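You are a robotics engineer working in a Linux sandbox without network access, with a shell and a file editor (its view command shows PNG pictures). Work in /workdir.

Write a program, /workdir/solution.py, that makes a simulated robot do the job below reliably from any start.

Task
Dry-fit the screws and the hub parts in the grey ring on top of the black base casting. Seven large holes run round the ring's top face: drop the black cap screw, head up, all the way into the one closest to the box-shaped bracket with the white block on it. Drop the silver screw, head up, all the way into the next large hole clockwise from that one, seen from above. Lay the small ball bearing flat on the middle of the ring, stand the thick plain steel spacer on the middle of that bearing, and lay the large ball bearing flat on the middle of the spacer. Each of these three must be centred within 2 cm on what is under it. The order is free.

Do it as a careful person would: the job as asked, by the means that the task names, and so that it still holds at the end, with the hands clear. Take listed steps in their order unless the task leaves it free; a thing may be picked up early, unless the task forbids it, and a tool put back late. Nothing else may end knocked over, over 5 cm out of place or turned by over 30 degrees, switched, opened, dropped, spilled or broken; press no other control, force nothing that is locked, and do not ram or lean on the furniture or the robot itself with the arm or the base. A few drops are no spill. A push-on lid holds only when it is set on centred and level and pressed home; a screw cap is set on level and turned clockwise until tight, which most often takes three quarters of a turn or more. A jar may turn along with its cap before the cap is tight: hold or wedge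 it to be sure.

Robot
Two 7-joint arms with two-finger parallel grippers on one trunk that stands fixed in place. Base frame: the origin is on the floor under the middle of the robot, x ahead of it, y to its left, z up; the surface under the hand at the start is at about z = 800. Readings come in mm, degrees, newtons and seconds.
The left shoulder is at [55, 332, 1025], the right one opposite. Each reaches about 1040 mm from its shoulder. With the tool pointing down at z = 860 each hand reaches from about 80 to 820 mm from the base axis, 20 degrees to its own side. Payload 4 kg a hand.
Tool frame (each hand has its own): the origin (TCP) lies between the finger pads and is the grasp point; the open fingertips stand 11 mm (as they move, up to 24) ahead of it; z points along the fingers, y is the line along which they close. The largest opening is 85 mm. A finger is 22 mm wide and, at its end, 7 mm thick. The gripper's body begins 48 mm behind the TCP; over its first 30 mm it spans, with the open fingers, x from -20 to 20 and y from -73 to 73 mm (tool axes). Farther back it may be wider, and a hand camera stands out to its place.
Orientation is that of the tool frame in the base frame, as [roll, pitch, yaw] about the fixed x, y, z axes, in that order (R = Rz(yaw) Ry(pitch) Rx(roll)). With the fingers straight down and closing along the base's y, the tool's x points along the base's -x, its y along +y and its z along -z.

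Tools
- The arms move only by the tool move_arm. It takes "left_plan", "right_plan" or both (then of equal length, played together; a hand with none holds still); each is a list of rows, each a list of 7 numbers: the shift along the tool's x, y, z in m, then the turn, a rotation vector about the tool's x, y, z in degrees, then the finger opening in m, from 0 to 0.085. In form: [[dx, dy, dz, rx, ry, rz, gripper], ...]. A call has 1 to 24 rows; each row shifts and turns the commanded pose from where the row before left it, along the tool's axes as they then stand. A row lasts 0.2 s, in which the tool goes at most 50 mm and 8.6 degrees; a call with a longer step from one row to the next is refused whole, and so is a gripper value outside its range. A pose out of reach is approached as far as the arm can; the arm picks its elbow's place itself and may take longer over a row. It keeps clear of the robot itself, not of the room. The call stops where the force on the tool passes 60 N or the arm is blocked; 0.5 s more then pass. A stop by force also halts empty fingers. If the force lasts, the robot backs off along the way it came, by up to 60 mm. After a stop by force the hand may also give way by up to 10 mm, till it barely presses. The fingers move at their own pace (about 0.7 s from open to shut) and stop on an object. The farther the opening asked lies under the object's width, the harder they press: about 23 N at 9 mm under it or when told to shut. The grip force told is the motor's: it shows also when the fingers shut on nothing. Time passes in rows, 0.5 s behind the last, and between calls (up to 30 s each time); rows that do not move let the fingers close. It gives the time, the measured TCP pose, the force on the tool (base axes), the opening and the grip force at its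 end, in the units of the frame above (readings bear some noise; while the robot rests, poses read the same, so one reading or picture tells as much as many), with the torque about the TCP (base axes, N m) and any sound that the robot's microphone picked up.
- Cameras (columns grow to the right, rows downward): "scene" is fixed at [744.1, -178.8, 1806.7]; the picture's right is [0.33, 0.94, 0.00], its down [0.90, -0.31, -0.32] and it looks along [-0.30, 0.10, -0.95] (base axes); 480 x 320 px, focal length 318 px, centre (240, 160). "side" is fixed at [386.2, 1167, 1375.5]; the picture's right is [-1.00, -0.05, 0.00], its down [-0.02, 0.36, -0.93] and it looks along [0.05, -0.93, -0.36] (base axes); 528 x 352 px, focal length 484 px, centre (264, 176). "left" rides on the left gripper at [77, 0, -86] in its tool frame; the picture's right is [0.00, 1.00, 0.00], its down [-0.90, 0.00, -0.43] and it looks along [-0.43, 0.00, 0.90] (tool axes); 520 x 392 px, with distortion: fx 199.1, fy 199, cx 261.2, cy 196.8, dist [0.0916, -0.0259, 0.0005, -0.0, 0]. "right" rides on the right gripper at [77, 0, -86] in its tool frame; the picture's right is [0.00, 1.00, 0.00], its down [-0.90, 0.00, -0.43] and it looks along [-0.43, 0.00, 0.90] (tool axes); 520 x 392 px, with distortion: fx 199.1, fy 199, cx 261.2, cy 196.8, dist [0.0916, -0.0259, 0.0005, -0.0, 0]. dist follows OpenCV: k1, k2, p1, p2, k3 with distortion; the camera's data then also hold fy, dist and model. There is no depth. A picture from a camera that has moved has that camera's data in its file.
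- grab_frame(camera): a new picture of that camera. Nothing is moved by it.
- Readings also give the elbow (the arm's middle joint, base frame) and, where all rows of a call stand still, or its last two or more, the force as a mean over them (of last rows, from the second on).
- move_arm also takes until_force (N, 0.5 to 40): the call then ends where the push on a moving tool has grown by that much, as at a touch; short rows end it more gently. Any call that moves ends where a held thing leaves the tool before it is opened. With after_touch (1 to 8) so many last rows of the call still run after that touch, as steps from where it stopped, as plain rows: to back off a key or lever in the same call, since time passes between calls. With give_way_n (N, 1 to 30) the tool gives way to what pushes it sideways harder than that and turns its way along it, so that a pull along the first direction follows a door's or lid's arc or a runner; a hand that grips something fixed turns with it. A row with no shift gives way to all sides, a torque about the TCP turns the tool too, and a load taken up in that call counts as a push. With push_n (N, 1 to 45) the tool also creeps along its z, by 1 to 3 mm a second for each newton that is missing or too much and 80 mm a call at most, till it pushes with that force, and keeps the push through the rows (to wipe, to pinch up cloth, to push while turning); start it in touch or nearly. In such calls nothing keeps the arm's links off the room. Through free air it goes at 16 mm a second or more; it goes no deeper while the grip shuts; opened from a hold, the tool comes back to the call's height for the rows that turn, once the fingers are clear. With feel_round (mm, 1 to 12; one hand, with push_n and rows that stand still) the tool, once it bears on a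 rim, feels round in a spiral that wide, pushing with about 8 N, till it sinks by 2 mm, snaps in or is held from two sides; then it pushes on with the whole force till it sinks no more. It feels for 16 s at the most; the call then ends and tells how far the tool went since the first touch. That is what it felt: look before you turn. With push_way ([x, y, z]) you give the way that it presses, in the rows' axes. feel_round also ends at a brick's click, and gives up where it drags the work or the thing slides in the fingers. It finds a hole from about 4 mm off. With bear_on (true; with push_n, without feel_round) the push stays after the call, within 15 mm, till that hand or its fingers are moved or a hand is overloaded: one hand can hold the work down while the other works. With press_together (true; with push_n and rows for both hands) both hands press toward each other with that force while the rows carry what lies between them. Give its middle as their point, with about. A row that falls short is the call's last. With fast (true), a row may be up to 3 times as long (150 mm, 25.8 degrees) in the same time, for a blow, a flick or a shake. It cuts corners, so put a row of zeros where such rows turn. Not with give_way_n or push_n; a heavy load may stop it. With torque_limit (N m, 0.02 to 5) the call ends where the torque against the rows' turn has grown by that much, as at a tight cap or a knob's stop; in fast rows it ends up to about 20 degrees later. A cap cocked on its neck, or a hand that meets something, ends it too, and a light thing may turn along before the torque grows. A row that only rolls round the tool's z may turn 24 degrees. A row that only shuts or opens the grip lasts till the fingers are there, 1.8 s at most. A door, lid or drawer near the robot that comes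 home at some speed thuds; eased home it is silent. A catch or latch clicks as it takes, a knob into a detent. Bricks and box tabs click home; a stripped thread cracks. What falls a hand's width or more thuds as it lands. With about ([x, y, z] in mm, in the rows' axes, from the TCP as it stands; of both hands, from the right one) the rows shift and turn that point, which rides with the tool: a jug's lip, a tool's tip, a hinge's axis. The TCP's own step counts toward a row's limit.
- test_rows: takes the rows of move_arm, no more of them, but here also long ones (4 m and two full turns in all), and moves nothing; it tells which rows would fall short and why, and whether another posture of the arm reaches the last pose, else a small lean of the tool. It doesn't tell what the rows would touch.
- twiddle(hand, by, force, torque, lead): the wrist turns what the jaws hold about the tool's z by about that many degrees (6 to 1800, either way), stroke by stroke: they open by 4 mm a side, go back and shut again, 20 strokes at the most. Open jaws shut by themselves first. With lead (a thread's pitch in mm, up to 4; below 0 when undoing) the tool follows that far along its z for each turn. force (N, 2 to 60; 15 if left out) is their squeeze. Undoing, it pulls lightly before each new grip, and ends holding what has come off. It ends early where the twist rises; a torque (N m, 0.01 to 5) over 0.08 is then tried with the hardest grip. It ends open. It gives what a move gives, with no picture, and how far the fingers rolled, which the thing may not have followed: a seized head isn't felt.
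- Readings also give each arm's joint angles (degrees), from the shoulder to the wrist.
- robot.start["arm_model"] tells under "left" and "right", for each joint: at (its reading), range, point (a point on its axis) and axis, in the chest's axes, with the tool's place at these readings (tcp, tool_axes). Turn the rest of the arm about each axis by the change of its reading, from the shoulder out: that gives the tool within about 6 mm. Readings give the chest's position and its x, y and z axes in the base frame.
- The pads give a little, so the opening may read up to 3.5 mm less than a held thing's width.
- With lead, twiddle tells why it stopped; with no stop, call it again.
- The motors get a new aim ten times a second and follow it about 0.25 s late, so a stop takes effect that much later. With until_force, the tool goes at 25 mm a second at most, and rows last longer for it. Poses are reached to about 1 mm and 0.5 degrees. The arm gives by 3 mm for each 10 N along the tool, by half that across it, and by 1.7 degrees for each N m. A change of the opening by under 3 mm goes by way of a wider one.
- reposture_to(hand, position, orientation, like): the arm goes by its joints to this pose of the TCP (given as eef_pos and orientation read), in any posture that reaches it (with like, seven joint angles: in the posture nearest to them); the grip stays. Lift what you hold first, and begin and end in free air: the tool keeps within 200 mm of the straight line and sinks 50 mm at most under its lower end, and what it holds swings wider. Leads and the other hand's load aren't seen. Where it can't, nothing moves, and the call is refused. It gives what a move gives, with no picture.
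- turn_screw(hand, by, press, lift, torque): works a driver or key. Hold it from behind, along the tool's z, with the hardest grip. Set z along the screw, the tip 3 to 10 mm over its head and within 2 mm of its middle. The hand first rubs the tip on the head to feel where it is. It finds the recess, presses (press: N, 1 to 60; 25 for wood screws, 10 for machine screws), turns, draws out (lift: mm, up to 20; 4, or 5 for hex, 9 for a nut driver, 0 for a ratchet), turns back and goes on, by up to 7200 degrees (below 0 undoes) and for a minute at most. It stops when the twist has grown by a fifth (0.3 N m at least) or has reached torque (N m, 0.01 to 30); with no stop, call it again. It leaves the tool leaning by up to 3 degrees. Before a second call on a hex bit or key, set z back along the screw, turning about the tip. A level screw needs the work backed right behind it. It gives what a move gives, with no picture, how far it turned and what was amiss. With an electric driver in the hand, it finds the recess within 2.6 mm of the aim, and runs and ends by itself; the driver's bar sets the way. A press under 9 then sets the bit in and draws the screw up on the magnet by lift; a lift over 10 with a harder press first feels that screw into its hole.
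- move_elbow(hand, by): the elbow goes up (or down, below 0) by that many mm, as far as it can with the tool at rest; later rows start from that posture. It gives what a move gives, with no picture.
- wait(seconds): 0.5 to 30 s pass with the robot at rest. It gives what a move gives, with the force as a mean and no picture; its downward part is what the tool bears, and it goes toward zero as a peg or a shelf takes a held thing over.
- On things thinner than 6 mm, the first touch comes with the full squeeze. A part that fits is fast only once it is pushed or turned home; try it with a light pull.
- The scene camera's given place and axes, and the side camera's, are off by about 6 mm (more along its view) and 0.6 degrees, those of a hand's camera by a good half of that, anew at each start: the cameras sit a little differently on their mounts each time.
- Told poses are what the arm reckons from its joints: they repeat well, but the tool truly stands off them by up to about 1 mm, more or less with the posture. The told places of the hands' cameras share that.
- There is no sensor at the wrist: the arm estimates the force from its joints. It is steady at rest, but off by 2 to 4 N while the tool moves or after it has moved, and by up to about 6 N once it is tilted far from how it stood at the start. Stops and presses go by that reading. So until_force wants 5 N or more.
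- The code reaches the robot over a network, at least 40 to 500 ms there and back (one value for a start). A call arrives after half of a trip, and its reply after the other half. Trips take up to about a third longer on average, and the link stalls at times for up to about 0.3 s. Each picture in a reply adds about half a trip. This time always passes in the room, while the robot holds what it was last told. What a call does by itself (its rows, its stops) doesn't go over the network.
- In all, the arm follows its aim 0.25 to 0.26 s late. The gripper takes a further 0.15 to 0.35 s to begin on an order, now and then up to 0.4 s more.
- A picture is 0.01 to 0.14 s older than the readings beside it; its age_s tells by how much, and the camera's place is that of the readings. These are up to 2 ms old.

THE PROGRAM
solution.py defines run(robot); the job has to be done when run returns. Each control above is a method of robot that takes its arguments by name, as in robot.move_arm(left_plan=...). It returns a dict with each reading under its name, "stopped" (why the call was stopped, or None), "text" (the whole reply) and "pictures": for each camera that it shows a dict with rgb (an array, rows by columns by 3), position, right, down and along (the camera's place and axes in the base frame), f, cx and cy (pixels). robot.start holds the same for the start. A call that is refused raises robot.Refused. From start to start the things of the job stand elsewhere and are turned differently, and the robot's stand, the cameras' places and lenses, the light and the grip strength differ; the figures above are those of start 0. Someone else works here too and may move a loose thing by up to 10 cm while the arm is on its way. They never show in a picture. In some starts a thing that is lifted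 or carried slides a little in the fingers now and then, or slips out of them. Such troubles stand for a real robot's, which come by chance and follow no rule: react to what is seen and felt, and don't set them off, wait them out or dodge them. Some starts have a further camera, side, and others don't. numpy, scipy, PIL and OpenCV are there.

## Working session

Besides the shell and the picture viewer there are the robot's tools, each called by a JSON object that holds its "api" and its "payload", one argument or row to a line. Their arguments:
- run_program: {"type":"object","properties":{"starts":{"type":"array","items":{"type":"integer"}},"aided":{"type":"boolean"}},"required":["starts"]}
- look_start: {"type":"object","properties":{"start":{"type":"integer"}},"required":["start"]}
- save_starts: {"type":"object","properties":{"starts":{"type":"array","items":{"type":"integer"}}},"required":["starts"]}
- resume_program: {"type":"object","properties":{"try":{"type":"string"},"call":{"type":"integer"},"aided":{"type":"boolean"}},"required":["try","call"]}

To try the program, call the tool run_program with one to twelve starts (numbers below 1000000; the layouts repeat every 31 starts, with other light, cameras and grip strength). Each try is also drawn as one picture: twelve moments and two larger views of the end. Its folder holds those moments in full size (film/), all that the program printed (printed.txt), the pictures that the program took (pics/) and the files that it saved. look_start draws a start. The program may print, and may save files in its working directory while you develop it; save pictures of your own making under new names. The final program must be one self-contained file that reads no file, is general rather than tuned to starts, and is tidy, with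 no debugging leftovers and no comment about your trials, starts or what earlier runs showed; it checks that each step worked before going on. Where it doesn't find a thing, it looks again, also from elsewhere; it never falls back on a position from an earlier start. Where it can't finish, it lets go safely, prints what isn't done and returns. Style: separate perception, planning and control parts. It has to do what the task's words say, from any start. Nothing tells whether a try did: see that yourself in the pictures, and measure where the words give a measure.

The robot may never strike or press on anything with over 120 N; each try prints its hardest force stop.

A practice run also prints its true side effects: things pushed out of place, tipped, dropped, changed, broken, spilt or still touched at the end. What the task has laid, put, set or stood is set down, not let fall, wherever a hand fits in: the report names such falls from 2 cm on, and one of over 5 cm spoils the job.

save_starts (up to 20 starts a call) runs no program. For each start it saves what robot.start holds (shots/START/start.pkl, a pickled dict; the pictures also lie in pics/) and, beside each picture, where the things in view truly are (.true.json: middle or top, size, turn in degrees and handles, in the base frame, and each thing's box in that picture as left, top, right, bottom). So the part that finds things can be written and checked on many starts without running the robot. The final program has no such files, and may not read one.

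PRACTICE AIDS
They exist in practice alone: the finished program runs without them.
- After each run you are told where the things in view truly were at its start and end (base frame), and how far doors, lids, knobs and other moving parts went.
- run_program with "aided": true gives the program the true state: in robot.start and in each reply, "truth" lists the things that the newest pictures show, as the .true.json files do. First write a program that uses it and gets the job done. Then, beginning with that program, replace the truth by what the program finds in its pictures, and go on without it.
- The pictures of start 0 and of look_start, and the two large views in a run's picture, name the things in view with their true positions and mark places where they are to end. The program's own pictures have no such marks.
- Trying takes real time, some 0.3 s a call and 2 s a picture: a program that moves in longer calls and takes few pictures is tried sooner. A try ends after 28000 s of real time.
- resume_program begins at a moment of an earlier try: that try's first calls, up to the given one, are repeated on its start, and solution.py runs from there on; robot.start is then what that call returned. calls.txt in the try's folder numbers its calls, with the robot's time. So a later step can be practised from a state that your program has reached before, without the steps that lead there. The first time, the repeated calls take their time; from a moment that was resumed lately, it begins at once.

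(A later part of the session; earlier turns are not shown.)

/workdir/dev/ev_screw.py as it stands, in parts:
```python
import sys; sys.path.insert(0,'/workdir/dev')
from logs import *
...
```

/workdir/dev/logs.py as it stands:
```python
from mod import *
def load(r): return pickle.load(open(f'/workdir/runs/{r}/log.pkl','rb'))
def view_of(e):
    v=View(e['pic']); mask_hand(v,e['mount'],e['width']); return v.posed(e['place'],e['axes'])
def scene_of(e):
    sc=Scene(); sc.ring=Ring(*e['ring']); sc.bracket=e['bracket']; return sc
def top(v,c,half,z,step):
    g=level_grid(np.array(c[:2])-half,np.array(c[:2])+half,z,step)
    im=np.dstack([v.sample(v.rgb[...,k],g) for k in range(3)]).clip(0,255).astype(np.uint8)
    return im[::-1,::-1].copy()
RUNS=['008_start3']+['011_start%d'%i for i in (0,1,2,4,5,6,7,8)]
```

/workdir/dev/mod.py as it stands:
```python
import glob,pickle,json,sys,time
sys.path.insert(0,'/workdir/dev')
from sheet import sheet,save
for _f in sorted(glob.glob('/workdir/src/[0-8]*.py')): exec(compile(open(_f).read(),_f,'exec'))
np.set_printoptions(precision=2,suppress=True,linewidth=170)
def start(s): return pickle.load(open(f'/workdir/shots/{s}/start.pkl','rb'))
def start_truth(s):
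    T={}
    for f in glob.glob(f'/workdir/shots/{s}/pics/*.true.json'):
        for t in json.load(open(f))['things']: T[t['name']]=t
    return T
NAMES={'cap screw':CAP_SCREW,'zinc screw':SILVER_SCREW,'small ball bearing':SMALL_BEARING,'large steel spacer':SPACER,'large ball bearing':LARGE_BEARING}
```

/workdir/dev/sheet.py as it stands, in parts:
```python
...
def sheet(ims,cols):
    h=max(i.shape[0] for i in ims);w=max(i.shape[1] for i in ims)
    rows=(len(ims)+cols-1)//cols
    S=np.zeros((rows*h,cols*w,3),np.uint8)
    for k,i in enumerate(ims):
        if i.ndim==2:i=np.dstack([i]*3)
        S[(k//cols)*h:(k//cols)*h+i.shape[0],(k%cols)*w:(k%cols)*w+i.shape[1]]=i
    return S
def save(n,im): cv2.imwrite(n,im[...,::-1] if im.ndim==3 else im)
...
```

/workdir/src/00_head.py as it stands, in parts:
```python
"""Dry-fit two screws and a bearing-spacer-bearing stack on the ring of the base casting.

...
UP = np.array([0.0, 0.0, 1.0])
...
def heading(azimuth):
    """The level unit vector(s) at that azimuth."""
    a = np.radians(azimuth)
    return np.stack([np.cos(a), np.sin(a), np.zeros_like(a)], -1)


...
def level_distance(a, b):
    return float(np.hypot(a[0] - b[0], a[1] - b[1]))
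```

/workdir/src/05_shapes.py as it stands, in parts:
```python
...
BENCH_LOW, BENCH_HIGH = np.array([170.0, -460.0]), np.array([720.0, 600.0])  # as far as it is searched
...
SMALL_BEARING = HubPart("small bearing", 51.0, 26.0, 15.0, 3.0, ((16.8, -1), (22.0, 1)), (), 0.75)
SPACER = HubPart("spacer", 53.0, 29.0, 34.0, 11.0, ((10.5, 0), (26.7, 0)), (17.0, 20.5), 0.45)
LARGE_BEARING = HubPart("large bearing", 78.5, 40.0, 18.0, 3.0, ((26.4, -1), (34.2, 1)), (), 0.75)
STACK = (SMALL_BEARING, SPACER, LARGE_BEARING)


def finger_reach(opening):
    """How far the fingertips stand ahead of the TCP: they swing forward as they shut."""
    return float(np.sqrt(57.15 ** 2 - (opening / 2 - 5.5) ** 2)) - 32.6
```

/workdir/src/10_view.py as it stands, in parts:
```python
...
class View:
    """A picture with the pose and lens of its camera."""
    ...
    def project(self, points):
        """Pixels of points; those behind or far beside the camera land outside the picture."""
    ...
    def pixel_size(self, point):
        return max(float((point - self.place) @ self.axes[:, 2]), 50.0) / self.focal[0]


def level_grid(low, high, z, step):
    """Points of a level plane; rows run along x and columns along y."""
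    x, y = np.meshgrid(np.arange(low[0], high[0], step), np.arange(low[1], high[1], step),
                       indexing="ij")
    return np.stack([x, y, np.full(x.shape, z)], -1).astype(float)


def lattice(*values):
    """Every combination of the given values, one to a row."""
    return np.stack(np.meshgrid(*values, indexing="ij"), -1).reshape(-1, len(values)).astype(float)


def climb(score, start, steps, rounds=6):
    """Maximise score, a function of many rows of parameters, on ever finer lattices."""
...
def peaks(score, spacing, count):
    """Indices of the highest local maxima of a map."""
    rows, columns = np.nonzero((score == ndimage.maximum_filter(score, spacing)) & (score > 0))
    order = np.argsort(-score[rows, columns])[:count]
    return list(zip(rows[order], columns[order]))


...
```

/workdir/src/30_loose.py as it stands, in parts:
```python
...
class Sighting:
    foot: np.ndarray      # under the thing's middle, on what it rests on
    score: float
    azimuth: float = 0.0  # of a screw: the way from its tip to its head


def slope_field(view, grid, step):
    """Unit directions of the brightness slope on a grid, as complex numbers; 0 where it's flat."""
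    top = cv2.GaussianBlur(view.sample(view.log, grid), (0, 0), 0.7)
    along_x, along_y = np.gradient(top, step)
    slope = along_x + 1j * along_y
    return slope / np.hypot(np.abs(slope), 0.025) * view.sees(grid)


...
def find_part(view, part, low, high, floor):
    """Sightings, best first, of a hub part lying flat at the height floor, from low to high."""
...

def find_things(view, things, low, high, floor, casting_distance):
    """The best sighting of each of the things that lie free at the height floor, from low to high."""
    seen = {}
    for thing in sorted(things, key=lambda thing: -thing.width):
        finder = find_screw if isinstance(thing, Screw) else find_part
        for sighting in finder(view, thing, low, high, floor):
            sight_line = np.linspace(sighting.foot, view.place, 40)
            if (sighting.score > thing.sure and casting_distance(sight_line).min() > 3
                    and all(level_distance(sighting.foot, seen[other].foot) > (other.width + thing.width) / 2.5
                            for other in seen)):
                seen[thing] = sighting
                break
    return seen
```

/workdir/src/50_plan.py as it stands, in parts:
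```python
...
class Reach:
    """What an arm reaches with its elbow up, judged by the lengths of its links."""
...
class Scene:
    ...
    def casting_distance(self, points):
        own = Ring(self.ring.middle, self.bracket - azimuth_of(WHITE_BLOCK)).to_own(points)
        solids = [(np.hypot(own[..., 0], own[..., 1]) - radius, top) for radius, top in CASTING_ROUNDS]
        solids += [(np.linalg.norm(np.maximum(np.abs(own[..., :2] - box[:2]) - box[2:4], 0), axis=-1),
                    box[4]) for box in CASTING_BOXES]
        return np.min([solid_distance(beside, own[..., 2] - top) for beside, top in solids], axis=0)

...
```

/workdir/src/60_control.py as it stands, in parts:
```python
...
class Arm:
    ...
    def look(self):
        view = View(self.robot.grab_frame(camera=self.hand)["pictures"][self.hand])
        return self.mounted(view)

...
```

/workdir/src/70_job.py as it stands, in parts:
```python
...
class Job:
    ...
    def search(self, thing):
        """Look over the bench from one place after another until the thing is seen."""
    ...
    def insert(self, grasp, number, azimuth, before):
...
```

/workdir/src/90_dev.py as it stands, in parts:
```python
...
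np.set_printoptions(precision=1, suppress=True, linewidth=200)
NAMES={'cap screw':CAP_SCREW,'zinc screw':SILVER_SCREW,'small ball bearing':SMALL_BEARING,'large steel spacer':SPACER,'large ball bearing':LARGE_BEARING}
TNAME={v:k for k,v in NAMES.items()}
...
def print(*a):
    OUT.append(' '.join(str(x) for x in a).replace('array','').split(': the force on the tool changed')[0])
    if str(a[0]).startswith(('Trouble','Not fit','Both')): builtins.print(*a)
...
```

```bash
cd /workdir && tail -7 runs/014_start7/dev.txt | cut -c1-260; tail -6 runs/014_start3/dev.txt | cut -c1-420; grep truth runs/014_start6/dev.txt; cat > /tmp/a.py <<'E'
import sys; sys.path.insert(0,'/workdir/dev')
from logs import *
ims=[]
for i,e in enumerate(load('014_start6')):
    T=e['truth'].get('large steel spacer')
    if T and i>1:
        print(i,T['centre'],T['tilt'],T['yaw'],round(e['az']),round(e['tilt']))
        v=view_of(e); p=v.project(np.array(T['centre'])); h=int(50/v.pixel_size(np.array(T['centre'])))
        im=cv2.getRectSubPix(e['pic']['rgb'],(2*h,2*h),tuple(map(float,p)))
        im=cv2.resize(im,(200,200),interpolation=cv2.INTER_CUBIC); cv2.putText(im,str(i),(3,14),0,.5,(255,0,0)); ims.append(im)
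save('/tmp/s.png',sheet(ims,8))
E
python /tmp/a.py
```

```text
   #20 t36 move R 3 [390.0, 71.6, 874.0] w 85.0 F [0.4, 2.8, 0.2] q [40, 27, -13, 118, 50, 8, -48] el [210, -210, 1399]  
   #21 picture right log 4
      seen: [('large b', ([421.8, 215.9]), 0.99, 0, ([-0.2, -0.1])), ('spacer', ([394. ,  77.1]), 0.69, 0, ([-1. , -0.9]))]
   #22 t40 move R 10 [393.9, 77.1, 929.8] w 85.0 F [0.7, 1.2, 0.2] q [3, 56, -75, 86, 40, 66, 44] el [405, -322, 1266]  
   #23 t42 move R 5 [391.3, 76.9, 888.8] w 85.0 F [2.3, 1.5, -0.8] q [-14, 81, -85, 94, 37, 50, 61] el [459, -441, 1100] stopped in row 5 (right hand): the arm was blocked (forearm on something outside); the commanded pose is now the measured one 
Trouble: the right hand ended 10 mm short: stopped in row 5 (right hand): the arm was blocked (forearm on something outside); the commanded pose is now the measured one.
Not fitted: spacer, small bearing, large bearing
   #26 t49 move R 1 [345.0, 140.1, 857.1] w 0.0 F [-0.8, 0.5, -0.3] q [-3, 80, -78, 91, 30, 45, 71] el [472, -364, 1101]  
   #27 t50 move R 1 [337.2, 136.0, 879.3] w 0.0 F [-1.6, 1.2, -1.2] q [-4, 79, -79, 90, 28, 48, 70] el [470, -366, 1113]  
   #28 t53 move R 13 [335.6, 140.3, 891.7] w 0.0 F [-1.8, 1.1, -0.7] q [61, 60, -37, 58, 54, 100, 34] el [242, -18, 1241]  
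   #29 t54 move R 2 [333.3, 144.3, 853.2] w 0.0 F [-3.0, 2.9, 16.5] q [62, 63, -35, 59, 54, 98, 32] el [243, -6, 1221]  
Trouble: the right hand ended 11 mm short: None.
Not fitted: spacer, small bearing, large bearing
      truth: large steel spacer [301.0, 201.0, 817.0] tilt 0 yaw -63.0
      truth: large steel spacer [299.0, 204.0, 828.0] tilt 95 yaw -155.0
2 [342.0, 236.0, 817.0] 0 -65.0 49 12
3 [342.0, 236.0, 817.0] 0 -65.0 64 30
4 [301.0, 201.0, 817.0] 0 -63.0 64 30
5 [301.0, 201.0, 817.0] 0 -63.0 66 30
6 [301.0, 201.0, 817.0] 0 -63.0 66 30
7 [301.0, 201.0, 817.0] 0 -63.0 136 54
8 [299.0, 204.0, 828.0] 95 -155.0 136 -36
9 [299.0, 204.0, 828.0] 95 -155.0 136 -36
10 [299.0, 204.0, 828.0] 95 -155.0 135 0
11 [299.0, 204.0, 828.0] 95 -155.0 136 30
12 [299.0, 204.0, 828.0] 95 -155.0 136 30
13 [299.0, 204.0, 828.0] 95 -155.0 85 30
14 [299.0, 204.0, 828.0] 95 -155.0 46 12
15 [299.0, 204.0, 828.0] 95 -155.0 106 12
16 [299.0, 204.0, 828.0] 95 -155.0 176 12
17 [299.0, 204.0, 828.0] 95 -155.0 136 54
```

View /tmp/s.png

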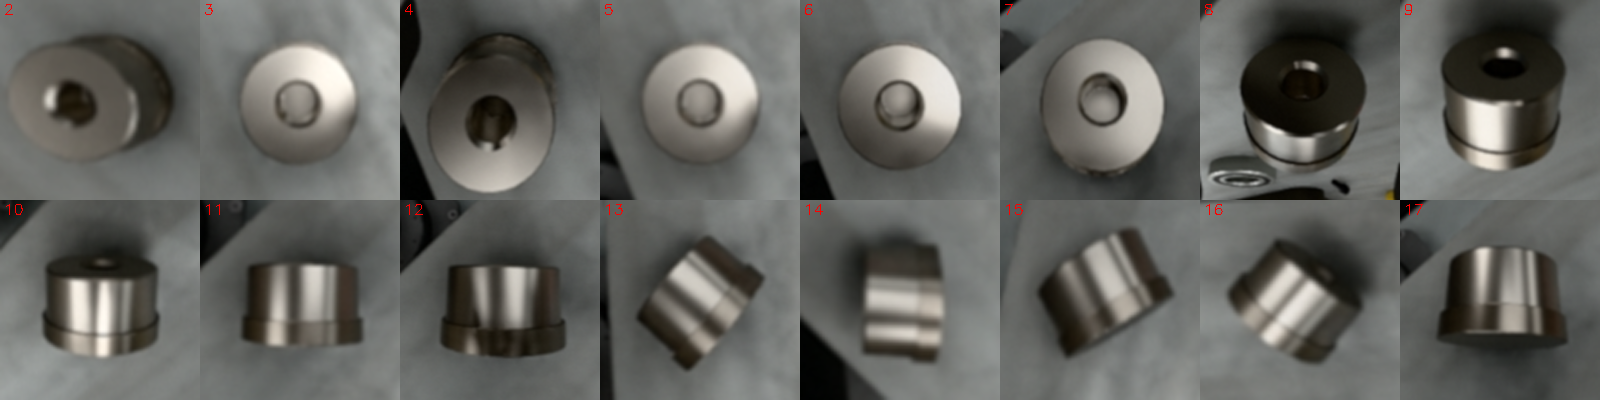

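```bash
cd /workdir && cat > /tmp/a.py <<'E'
import sys,re; sys.path.insert(0,'/workdir/dev')
from logs import *
L=load('014_start6')
print([(i,list(e['truth'])[:2]) for i,e in enumerate(L) if i>15])
save('/tmp/s.png',sheet([e['pic']['rgb'][60:330,130:390] for e in L[18:]],5))
for r in RUNS:
    L=load(r); sc=scene_of(L[-1]); R=Reach(start(int(r.split('start')[1])),'right')
    worst=[]
    for l in open(f'/workdir/runs/{r}/dev.txt') if r!='008_start3' else []:
        m=re.search(r'#(\d+) t\d+ \w+ R \d+ (\[.*?\]).* el (\[.*?\])',l)
        if m: 
            p,el=np.array(eval(m[2])),np.array(eval(m[3]))
            e=[e for e in L if e['n']==int(m[1])+1 and e['hand']=='right']
            if e:
                w=p-R.hand*e[0]['tool'][:,2]; u=(w-R.shoulder)/np.linalg.norm(w-R.shoulder)
                side=np.cross(UP,u); side/=np.linalg.norm(side); upv=np.cross(u,side)
                sw=np.degrees(np.arctan2((el-R.shoulder)@side,(el-R.shoulder)@upv))
                worst.append((int(sc.casting_distance(np.linspace(el,w,12)).min()),int(sw)))
    print(r,worst)
print(R.upper,R.fore,R.hand,R.shoulder)
E
python /tmp/a.py
```

```text
[(16, ['cap screw', 'front ring hole']), (17, ['cap screw', 'front ring hole']), (18, []), (19, []), (20, []), (21, []), (22, []), (23, []), (24, []), (25, []), (26, [])]
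008_start3 []
011_start0 [(579, -13), (348, -1), (320, -16), (273, -37), (229, -37), (300, 43), (213, -12), (185, -11), (289, -15), (322, -15), (409, -14), (396, -2), (335, 0), (304, 1), (345, 15), (339, 16), (282, -13), (232, -9), (320, -16), (312, -7), (279, -2), (362, -13), (358, -12), (356, -24), (329, -14), (370, -31), (367, -31)]
011_start1 [(529, -12), (346, -1), (313, -16), (223, -42), (193, -42), (256, 20), (215, -7), (186, -7), (281, 40), (289, 42), (362, 33), (329, 30), (314, -16), (359, 7), (325, 13), (348, 27), (340, 25), (314, -16), (391, -14), (223, -41), (179, -41), (315, -16), (392, -14), (221, -41), (178, -41), (363, 35), (360, 37), (335, -28), (306, -25), (376, -23), (373, -23)]
011_start2 [(531, -11), (348, -1), (318, -16), (225, -42), (197, -41), (260, 19), (262, 20), (220, -7), (188, -7), (283, 40), (381, 39), (348, 32), (315, -16), (381, 9), (347, 13), (345, 33), (344, 33), (316, -16), (395, -14), (239, -36), (189, -37), (315, -16), (394, -14), (239, -37), (192, -37), (317, -16), (394, -14), (358, -2), (314, 0), (273, 1)]
011_start4 [(522, -13), (347, -1), (343, -16), (230, -42), (200, -42), (263, 18), (220, -4), (186, -4), (284, 0), (322, 34), (281, 33), (336, -60), (336, -59), (342, -15), (414, -13), (311, -21), (265, -22), (362, -29), (363, -29), (323, -20), (288, -17), (383, -12), (379, -12)]
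011_start5 [(522, -11), (348, -1), (341, -16), (225, -44), (198, -43), (262, 97), (220, -4), (187, -4), (282, -1), (341, -16), (414, -14), (372, -2), (224, -28), (368, 38), (220, 59), (173, 58), (346, -14), (341, -13), (244, 12), (199, 16), (251, 14), (254, 15), (200, 17), (365, 23), (363, 22), (390, -20), (363, -15), (383, -14), (378, -13)]
011_start6 [(568, -13), (348, -1), (346, -16), (253, -39), (220, -38), (280, 5), (217, -7), (186, -6), (290, 46), (345, -16), (421, -14), (399, -2), (389, -7), (361, -9), (344, 30), (341, 31), (377, -20), (341, -16), (362, -21), (358, -23), (312, -5), (277, 0), (370, -9), (366, -10)]
011_start7 [(542, -13), (347, -1), (291, -16), (236, -38), (224, -35), (289, -13), (216, -9), (184, -11), (290, -22), (290, -16), (378, -14), (353, -2), (292, 0), (258, 1), (346, 11), (341, 10), (277, -9), (240, -4), (366, -12), (362, -11), (267, -19), (223, -15), (380, -20), (375, -19)]
011_start8 [(542, -14), (348, -1), (289, -15), (251, -36), (223, -34), (289, -13), (292, -13), (285, -13), (214, -10), (182, -10), (287, 27), (289, -15), (378, -13), (353, -2), (324, -1), (288, 0), (289, -16), (378, -14), (351, -2), (324, -1), (288, 0), (344, 12), (341, 11), (332, -21), (296, -18), (365, -21), (361, -19), (314, -35), (286, -32), (289, -15), (341, -19), (310, -16), (376, -9), (375, -8)]
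420.8547849318099 314.44439890066417 309.5002584813137 [  60.1 -329.9 1024.9]
```

View /tmp/s.png

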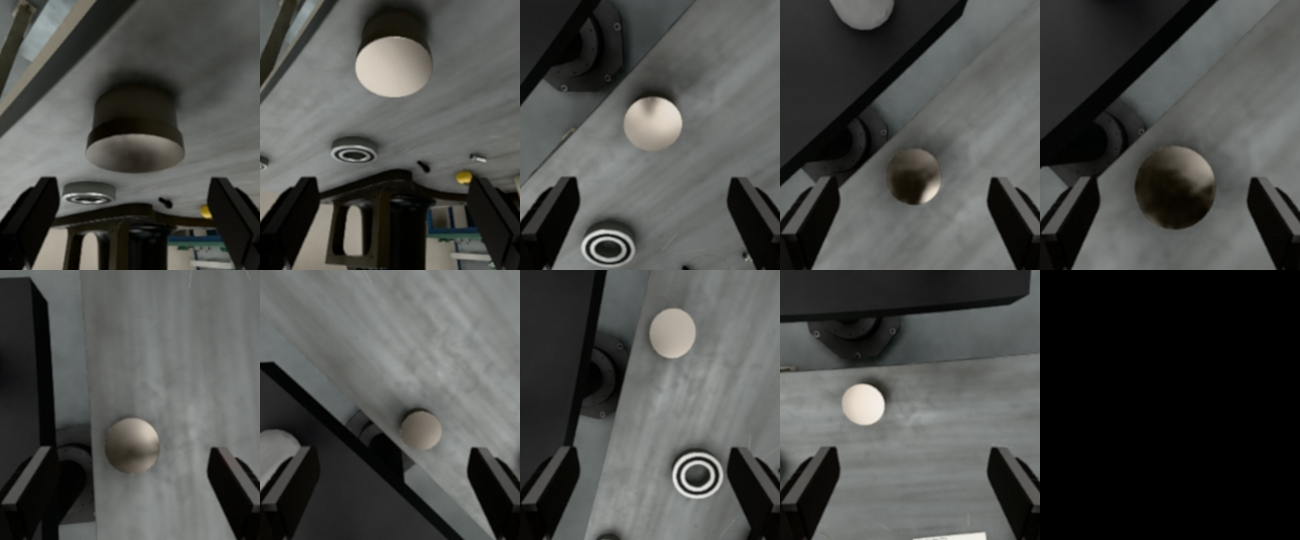

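```bash
cd /workdir && cat > /tmp/a.py <<'E'
import sys,re; sys.path.insert(0,'/workdir/dev')
from logs import *
L=load('008_start3'); ims=[]
def grid(im,half,step,d):
    for k in range(-half//d*d+d,half,d):
        p=int((half-k)/step); cv2.line(im,(p,0),(p,8),(255,0,0)); cv2.line(im,(0,p),(8,p),(255,0,0)); cv2.putText(im,str(k),(p-10,20),0,.35,(255,0,0)); cv2.putText(im,str(k),(10,p+4),0,.35,(255,0,0))
    return im
c=L[1]['ring'][0]
ims.append(grid(top(view_of(L[1]),c,104,1134,.4),104,.4,20))
ims.append(grid(top(view_of(L[20]),c,104,1134,.4),104,.4,20))
def g(im): return (255*(im/255)**.5).astype(np.uint8)
ims.append(grid(g(top(view_of(L[9]),c,260,825,1)),260,1,50))
for s,cam in ((0,'right'),(3,'scene'),(0,'left')):
    v=View(start(s)['pictures'][cam]); c=np.array(start_truth(s)['base casting']['centre'])+[3,0,0]
    ims.append(grid(g(top(v,c,260,825,1)),260,1,50))
save('/tmp/s.png',sheet(ims,3))
E
python /tmp/a.py
```

```text
(no output)
```

View /tmp/s.png

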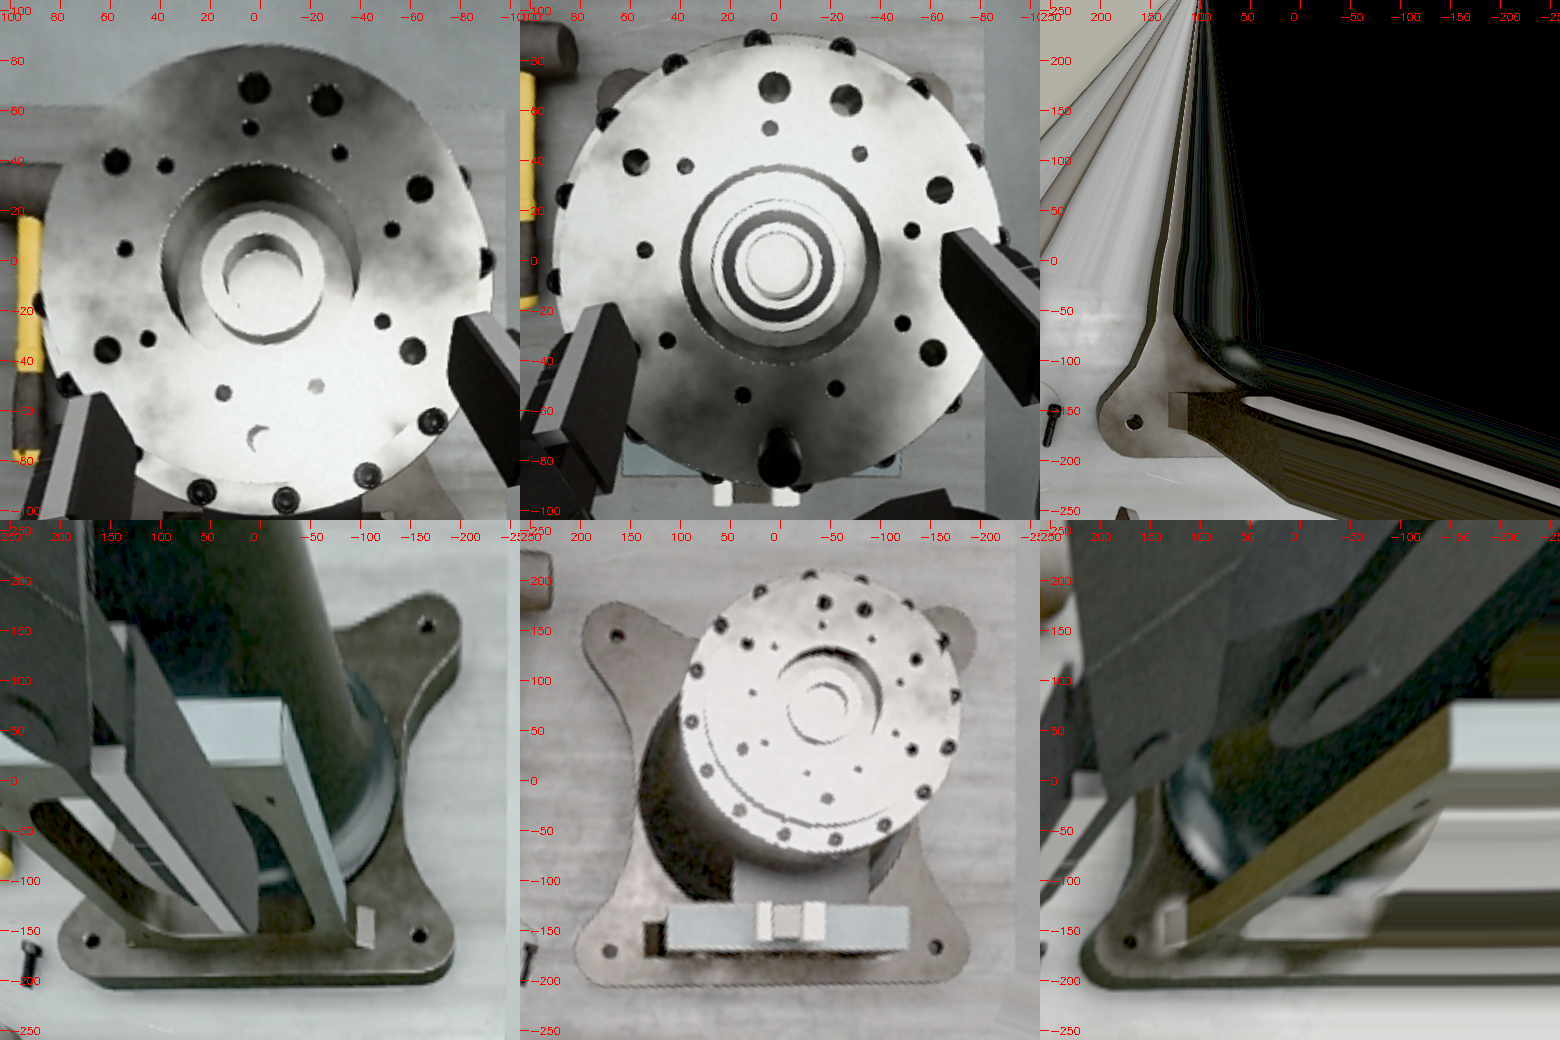

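```bash
cd /workdir && cp -r src /tmp/src_bak1 && python - <<'E'
s=open('src/30_loose.py').read()
s=s.replace('''    azimuth: float = 0.0  # of a screw: the way from its tip to its head
''','''    azimuth: float = 0.0  # the way from a screw's tip to its head, or a lying spacer's foot to its top
    lean: float = 0.0     # of the spacer's axis from upright
''')
a=s.index('def find_things')
s=s[:a]+'''def spacer_contrast(view, rows, z, lean, gap):
    """How sharp the spacer's outline is, for rows of x, y and azimuth, with its middle at the height z."""
    ways = heading(np.arange(0, 360, 5))[:, :2]
    middles = np.insert(rows[:, :2], 2, z, axis=1)[:, None]
    frames = Rotation.from_euler("yz", np.insert(rows[:, 2:], 0, lean, axis=1), degrees=True).as_matrix()
    centres, radii = view.project(middles), 0
    for radius, ends in SPACER_STEPS:
        rims = np.vstack([radius * heading(np.arange(0, 360, 15)) + end * UP for end in ends])
        extents = ((view.project(middles + rims @ frames.swapaxes(1, 2)) - centres) @ ways.T).max(axis=1)
        radii = np.maximum(radii, (extents[..., None] / np.maximum(ways @ ways.T, 0.01)).min(axis=1))

    def read(layer, offset):
        pixels = centres + (radii + offset)[..., None] * ways
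        return ndimage.map_coordinates(layer, [pixels[..., 1], pixels[..., 0]], order=1)

    inside, outside, beyond = (read(view.log, offset) for offset in (-gap, gap, 3 * gap))
    sharp = np.tanh(np.abs(outside - inside) / 0.15) - 0.5 * np.tanh(np.abs(beyond - outside) / 0.3)
    return (sharp * read(view.clear, 3 * gap)).mean(axis=1)


def fit_spacer(view, guess, floor, lean):
    """A sighting of the spacer near a guess by its outline, if it leans that far."""
    lying = lean == LYING
    contrast = functools.partial(spacer_contrast, view, lean=lean,
                                 z=floor + (SPACER.radius - 1 if lying else SPACER.height / 2))
    rows = lattice(*(middle + np.arange(-12, 13, 3) for middle in guess[:2]), range(0, 360, 15 if lying else 360))
    start = rows[np.argmax(contrast(rows, gap=2.5 / view.pixel_size(guess)))]
    fits = [climb(functools.partial(contrast, gap=1.2), start + [0, 0, way], [1.2, 1.2, 4], rounds=4)
            for way in ((0, 180) if lying else (0,))]
    (x, y, azimuth), score = max(fits, key=lambda fit: fit[1])
    fit_spacer.fits = fits #DEV
    return Sighting(np.array([x, y, floor]), score, float(azimuth), lean)


def find_fallen_spacer(view, part, low, high, floor):
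    """Like find_part, for a spacer that may also lie on its side or stand on its head."""
    step = 2.0
    grid = level_grid(low - 60, high + 60, floor + part.radius, step)
    edges = np.float32(np.abs(slope_field(view, grid, step)))
    span = np.arange(-60, 61, step)
    inner, outer = (np.float32(np.abs(np.hypot(span[:, None], span) - radius) < width)
                    for radius, width in ((24, 9), (53, 7)))
    blobs = cv2.filter2D(edges, -1, inner / inner.sum() - outer / outer.sum())
    upright = find_part(view, part, low, high, floor)
    sightings = []
    for index in peaks(blobs, 25, 5):
        best = max((fit_spacer(view, grid[index], floor, lean) for lean in (0, LYING, 180)),
                   key=lambda sighting: sighting.score)
        if best.lean:
            sightings.append(best)
            upright = [other for other in upright
                       if best.score < part.sure or level_distance(other.foot, best.foot) > part.width]
    return sorted(sightings + upright, key=lambda sighting: -sighting.score)


def find_things(view, things, low, high, floor, scene):
    """The best sighting, sure or faint, of each of the things at the height floor, from low to high."""
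    seen, taken = {}, []
    for thing in sorted(things, key=lambda thing: (isinstance(thing, Screw), thing is SPACER, -thing.width)):
        finder = (find_screw if isinstance(thing, Screw) else
                  find_fallen_spacer if thing is SPACER and thing in scene.strayed else find_part)
        for sighting in finder(view, thing, low, high, floor):
            sight_line = np.linspace(sighting.foot + thing.height * UP, view.place, 40)
            if (sighting.score > FAINT * thing.sure and scene.casting_distance(sight_line).min() > 3
                    and all(level_distance(sighting.foot, foot) > (width + thing.width) / 2.5
                            for foot, width in taken)):
                seen[thing] = sighting
                if sighting.score > thing.sure:
                    taken.append((sighting.foot, thing.width))
                break
    return seen


'''
open('src/30_loose.py','w').write(s)
s=open('src/05_shapes.py').read()
s=s.replace('''STACK = (SMALL_BEARING, SPACER, LARGE_BEARING)
''','''STACK = (SMALL_BEARING, SPACER, LARGE_BEARING)
SPACER_STEPS = ((29.0, (-17, -8)), (26.7, (-8, 17)))  # its flange and body: radius and ends about its middle
LYING = 95.0  # how far the spacer leans when it is on its side
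FAINT = 0.6   # the share of a sure score from which a sighting is worth a closer look
''')
open('src/05_shapes.py','w').write(s)
E
cat > /tmp/a.py <<'E'
import sys; sys.path.insert(0,'/workdir/dev')
from logs import *
for i,e in enumerate(load('014_start6')):
    if i<2: continue
    v=view_of(e); t=time.time()
    f=find_fallen_spacer(v,SPACER,BENCH_LOW,BENCH_HIGH,800.)
    c=np.array(e['truth']['large steel spacer']['centre']) if e['truth'] else np.array([299,204,828.])
    al=[]
    for l in (0,180,LYING): al.append(round(fit_spacer(v,c,800.,l).score,2))
    print(i,'%.1fs'%(time.time()-t),[(s.foot[:2].round(),round(s.score,2),round(s.azimuth),int(s.lean)) for s in f[:3]],al,[round(x[1],2) for x in fit_spacer.fits])
E
python /tmp/a.py | sed 's/array//g'
```

```text
2 2.4s [(([402.,  21.]), 0.71, 55, 95), (([656.,  86.]), 0.67, 90, 95), (([344., 237.]), 0.62, -9, 180)] [0.61, 0.62, 0.56] [0.56, 0.46]
3 2.2s [(([341., 236.]), 0.73, 0, 0), (([525., 426.]), 0.37, 300, 95), (([254., 205.]), 0.36, 304, 95)] [0.78, 0.56, 0.55] [0.55, 0.51]
4 2.1s [(([298., 200.]), 0.54, 0, 0), (([235., 368.]), 0.42, 224, 95), (([193., 302.]), 0.28, 265, 95)] [0.47, 0.43, 0.44] [0.44, 0.29]
5 2.0s [(([301., 200.]), 0.63, 0, 0), (([230., 171.]), 0.6, 270, 95), (([248., 205.]), 0.46, 70, 95)] [0.78, 0.56, 0.53] [0.53, 0.49]
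6 2.2s [(([300., 201.]), 0.78, 0, 0), (([287., 194.]), 0.42, 25, 95), (([202., 340.]), 0.4, 176, 95)] [0.8, 0.51, 0.53] [0.53, 0.48]
7 2.2s [(([303., 200.]), 0.81, 0, 0), (([146., 281.]), 0.46, 294, 95), (([207., 265.]), 0.38, 272, 95)] [0.81, 0.55, 0.51] [0.51, 0.46]
8 2.0s [(([ 527., -218.]), 0.64, -3, 180), (([378.,  54.]), 0.53, 40, 95), (([745., 299.]), 0.42, -7, 180)] [0.47, 0.56, 0.67] [0.67, 0.53]
9 2.0s [(([ 765., -396.]), 0.71, 141, 95), (([300., 205.]), 0.67, 134, 95), (([381.,  42.]), 0.63, 0, 180)] [0.43, 0.46, 0.67] [0.67, 0.64]
10 2.0s [(([300., 204.]), 0.73, 135, 95), (([228., 209.]), 0.55, 6, 95), (([558., 327.]), 0.32, 88, 95)] [0.6, 0.49, 0.73] [0.73, 0.64]
11 2.1s [(([300., 205.]), 0.71, 134, 95), (([211., 179.]), 0.63, 5, 95), (([127., 295.]), 0.42, 294, 95)] [0.42, 0.43, 0.71] [0.71, 0.47]
12 2.2s [(([304., 211.]), 0.61, 224, 95), (([236., 203.]), 0.59, 5, 95), (([136., 293.]), 0.44, 467, 95)] [0.45, 0.41, 0.61] [0.61, 0.51]
13 2.1s [(([298., 205.]), 0.7, 135, 95), (([246., 138.]), 0.51, 144, 95), (([133., 301.]), 0.42, 367, 95)] [0.52, 0.49, 0.62] [0.62, 0.62]
14 2.4s [(([300., 211.]), 0.76, 308, 95), (([238., 268.]), 0.71, 0, 95), (([403.,  36.]), 0.69, 298, 95)] [0.59, 0.56, 0.76] [0.76, 0.61]
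15 2.8s [(([307., 200.]), 0.69, 135, 95), (([389.,  16.]), 0.69, 268, 95), (([230., 176.]), 0.58, 263, 95)] [0.55, 0.51, 0.67] [0.67, 0.42]
16 2.7s [(([308., 198.]), 0.65, 139, 95), (([368.,  35.]), 0.6, 207, 95), (([210., 242.]), 0.59, 53, 95)] [0.6, 0.59, 0.71] [0.64, 0.71]
17 2.5s [(([303., 205.]), 0.64, 140, 95), (([143., 285.]), 0.42, 190, 95), (([211., 359.]), 0.41, 206, 95)] [0.49, 0.43, 0.64] [0.64, 0.53]
18 2.2s [(([ 524., -226.]), 0.6, -2, 180), (([263., -34.]), 0.38, -8, 180), (([370.,  87.]), 0.24, 0, 0)] [0.59, 0.59, 0.4] [0.4, 0.39]
19 2.1s [(([ 775., -408.]), 0.74, 136, 95), (([788., -36.]), 0.62, -10, 180), (([379.,  45.]), 0.59, -6, 180)] [0.55, 0.67, 0.64] [0.64, 0.53]
20 2.1s [(([299., 205.]), 0.75, 1, 180), (([228., 217.]), 0.58, 18, 95), (([559., 328.]), 0.34, 88, 95)] [0.51, 0.75, 0.55] [0.55, 0.4]
21 2.0s [(([299., 205.]), 0.69, -4, 180), (([236., 184.]), 0.56, 0, 95), (([181., 286.]), 0.41, 86, 95)] [0.5, 0.69, 0.61] [0.61, 0.5]
22 2.1s [(([300., 206.]), 0.71, 0, 180), (([236., 202.]), 0.61, 3, 95), (([136., 293.]), 0.45, 470, 95)] [0.49, 0.71, 0.56] [0.56, 0.46]
23 2.1s [(([299., 204.]), 0.71, -4, 180), (([247., 138.]), 0.51, 144, 95), (([131., 297.]), 0.4, 293, 95)] [0.4, 0.71, 0.49] [0.49, 0.32]
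24 2.0s [(([238., 269.]), 0.76, 0, 95), (([403.,  36.]), 0.68, 299, 95), (([237.,  54.]), 0.51, 4, 95)] [0.47, 0.48, 0.55] [0.55, 0.4]
25 2.0s [(([390.,  18.]), 0.7, 275, 95), (([230., 176.]), 0.58, 268, 95), (([655.,  96.]), 0.53, 264, 95)] [0.5, 0.9, 0.44] [0.44, 0.38]
26 2.1s [(([379.,  32.]), 0.66, 286, 95), (([199., 218.]), 0.63, 2, 95), (([218., 185.]), 0.52, 342, 95)] [0.7, 0.83, 0.65] [0.65, 0.34]
```

```bash
cd /workdir && cat > /tmp/a.py <<'E'
import sys; sys.path.insert(0,'/workdir/dev')
from logs import *
ims=[[],[],[],[]]
L=load('014_start6')
E=[L[i] for i in (8,9,12,14,16,21,24)]
for r in RUNS[1:6]:
    E.append([e for e in load(r) if 'glance' in e['who'] and 'large steel spacer' in e['truth'] and level_distance(e['tcp'],e['truth']['large steel spacer']['centre'])<40][0])
for e in E:
    c=np.array(e['truth']['large steel spacer']['centre']) if e['truth'] else np.array([299,204,817.])
    v=view_of(e); p=v.project(c); h=int(60/v.pixel_size(c))
    im=cv2.getRectSubPix(e['pic']['rgb'],(2*h,2*h),tuple(map(float,p)))
    f=im.astype(np.float32); hue=np.log((f[...,0]+8)/(f[...,2]+8)); hue-=np.median(hue)
    lg=np.log(f.mean(2)+15); lg-=np.median(lg)
    g=cv2.GaussianBlur(lg,(0,0),.7); gy,gx=np.gradient(g)
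    for k,x in enumerate((im,np.clip(hue/.3*200+50,0,255),np.clip(np.abs(lg)/.5*255,0,255),np.clip(np.hypot(gx,gy)/.08*255,0,255))):
        ims[k].append(cv2.resize(x.astype(np.uint8),(132,132),interpolation=cv2.INTER_CUBIC))
save('/tmp/s.png',sheet(sum(ims,[]),12))
E
python /tmp/a.py
```

```text
(no output)
```

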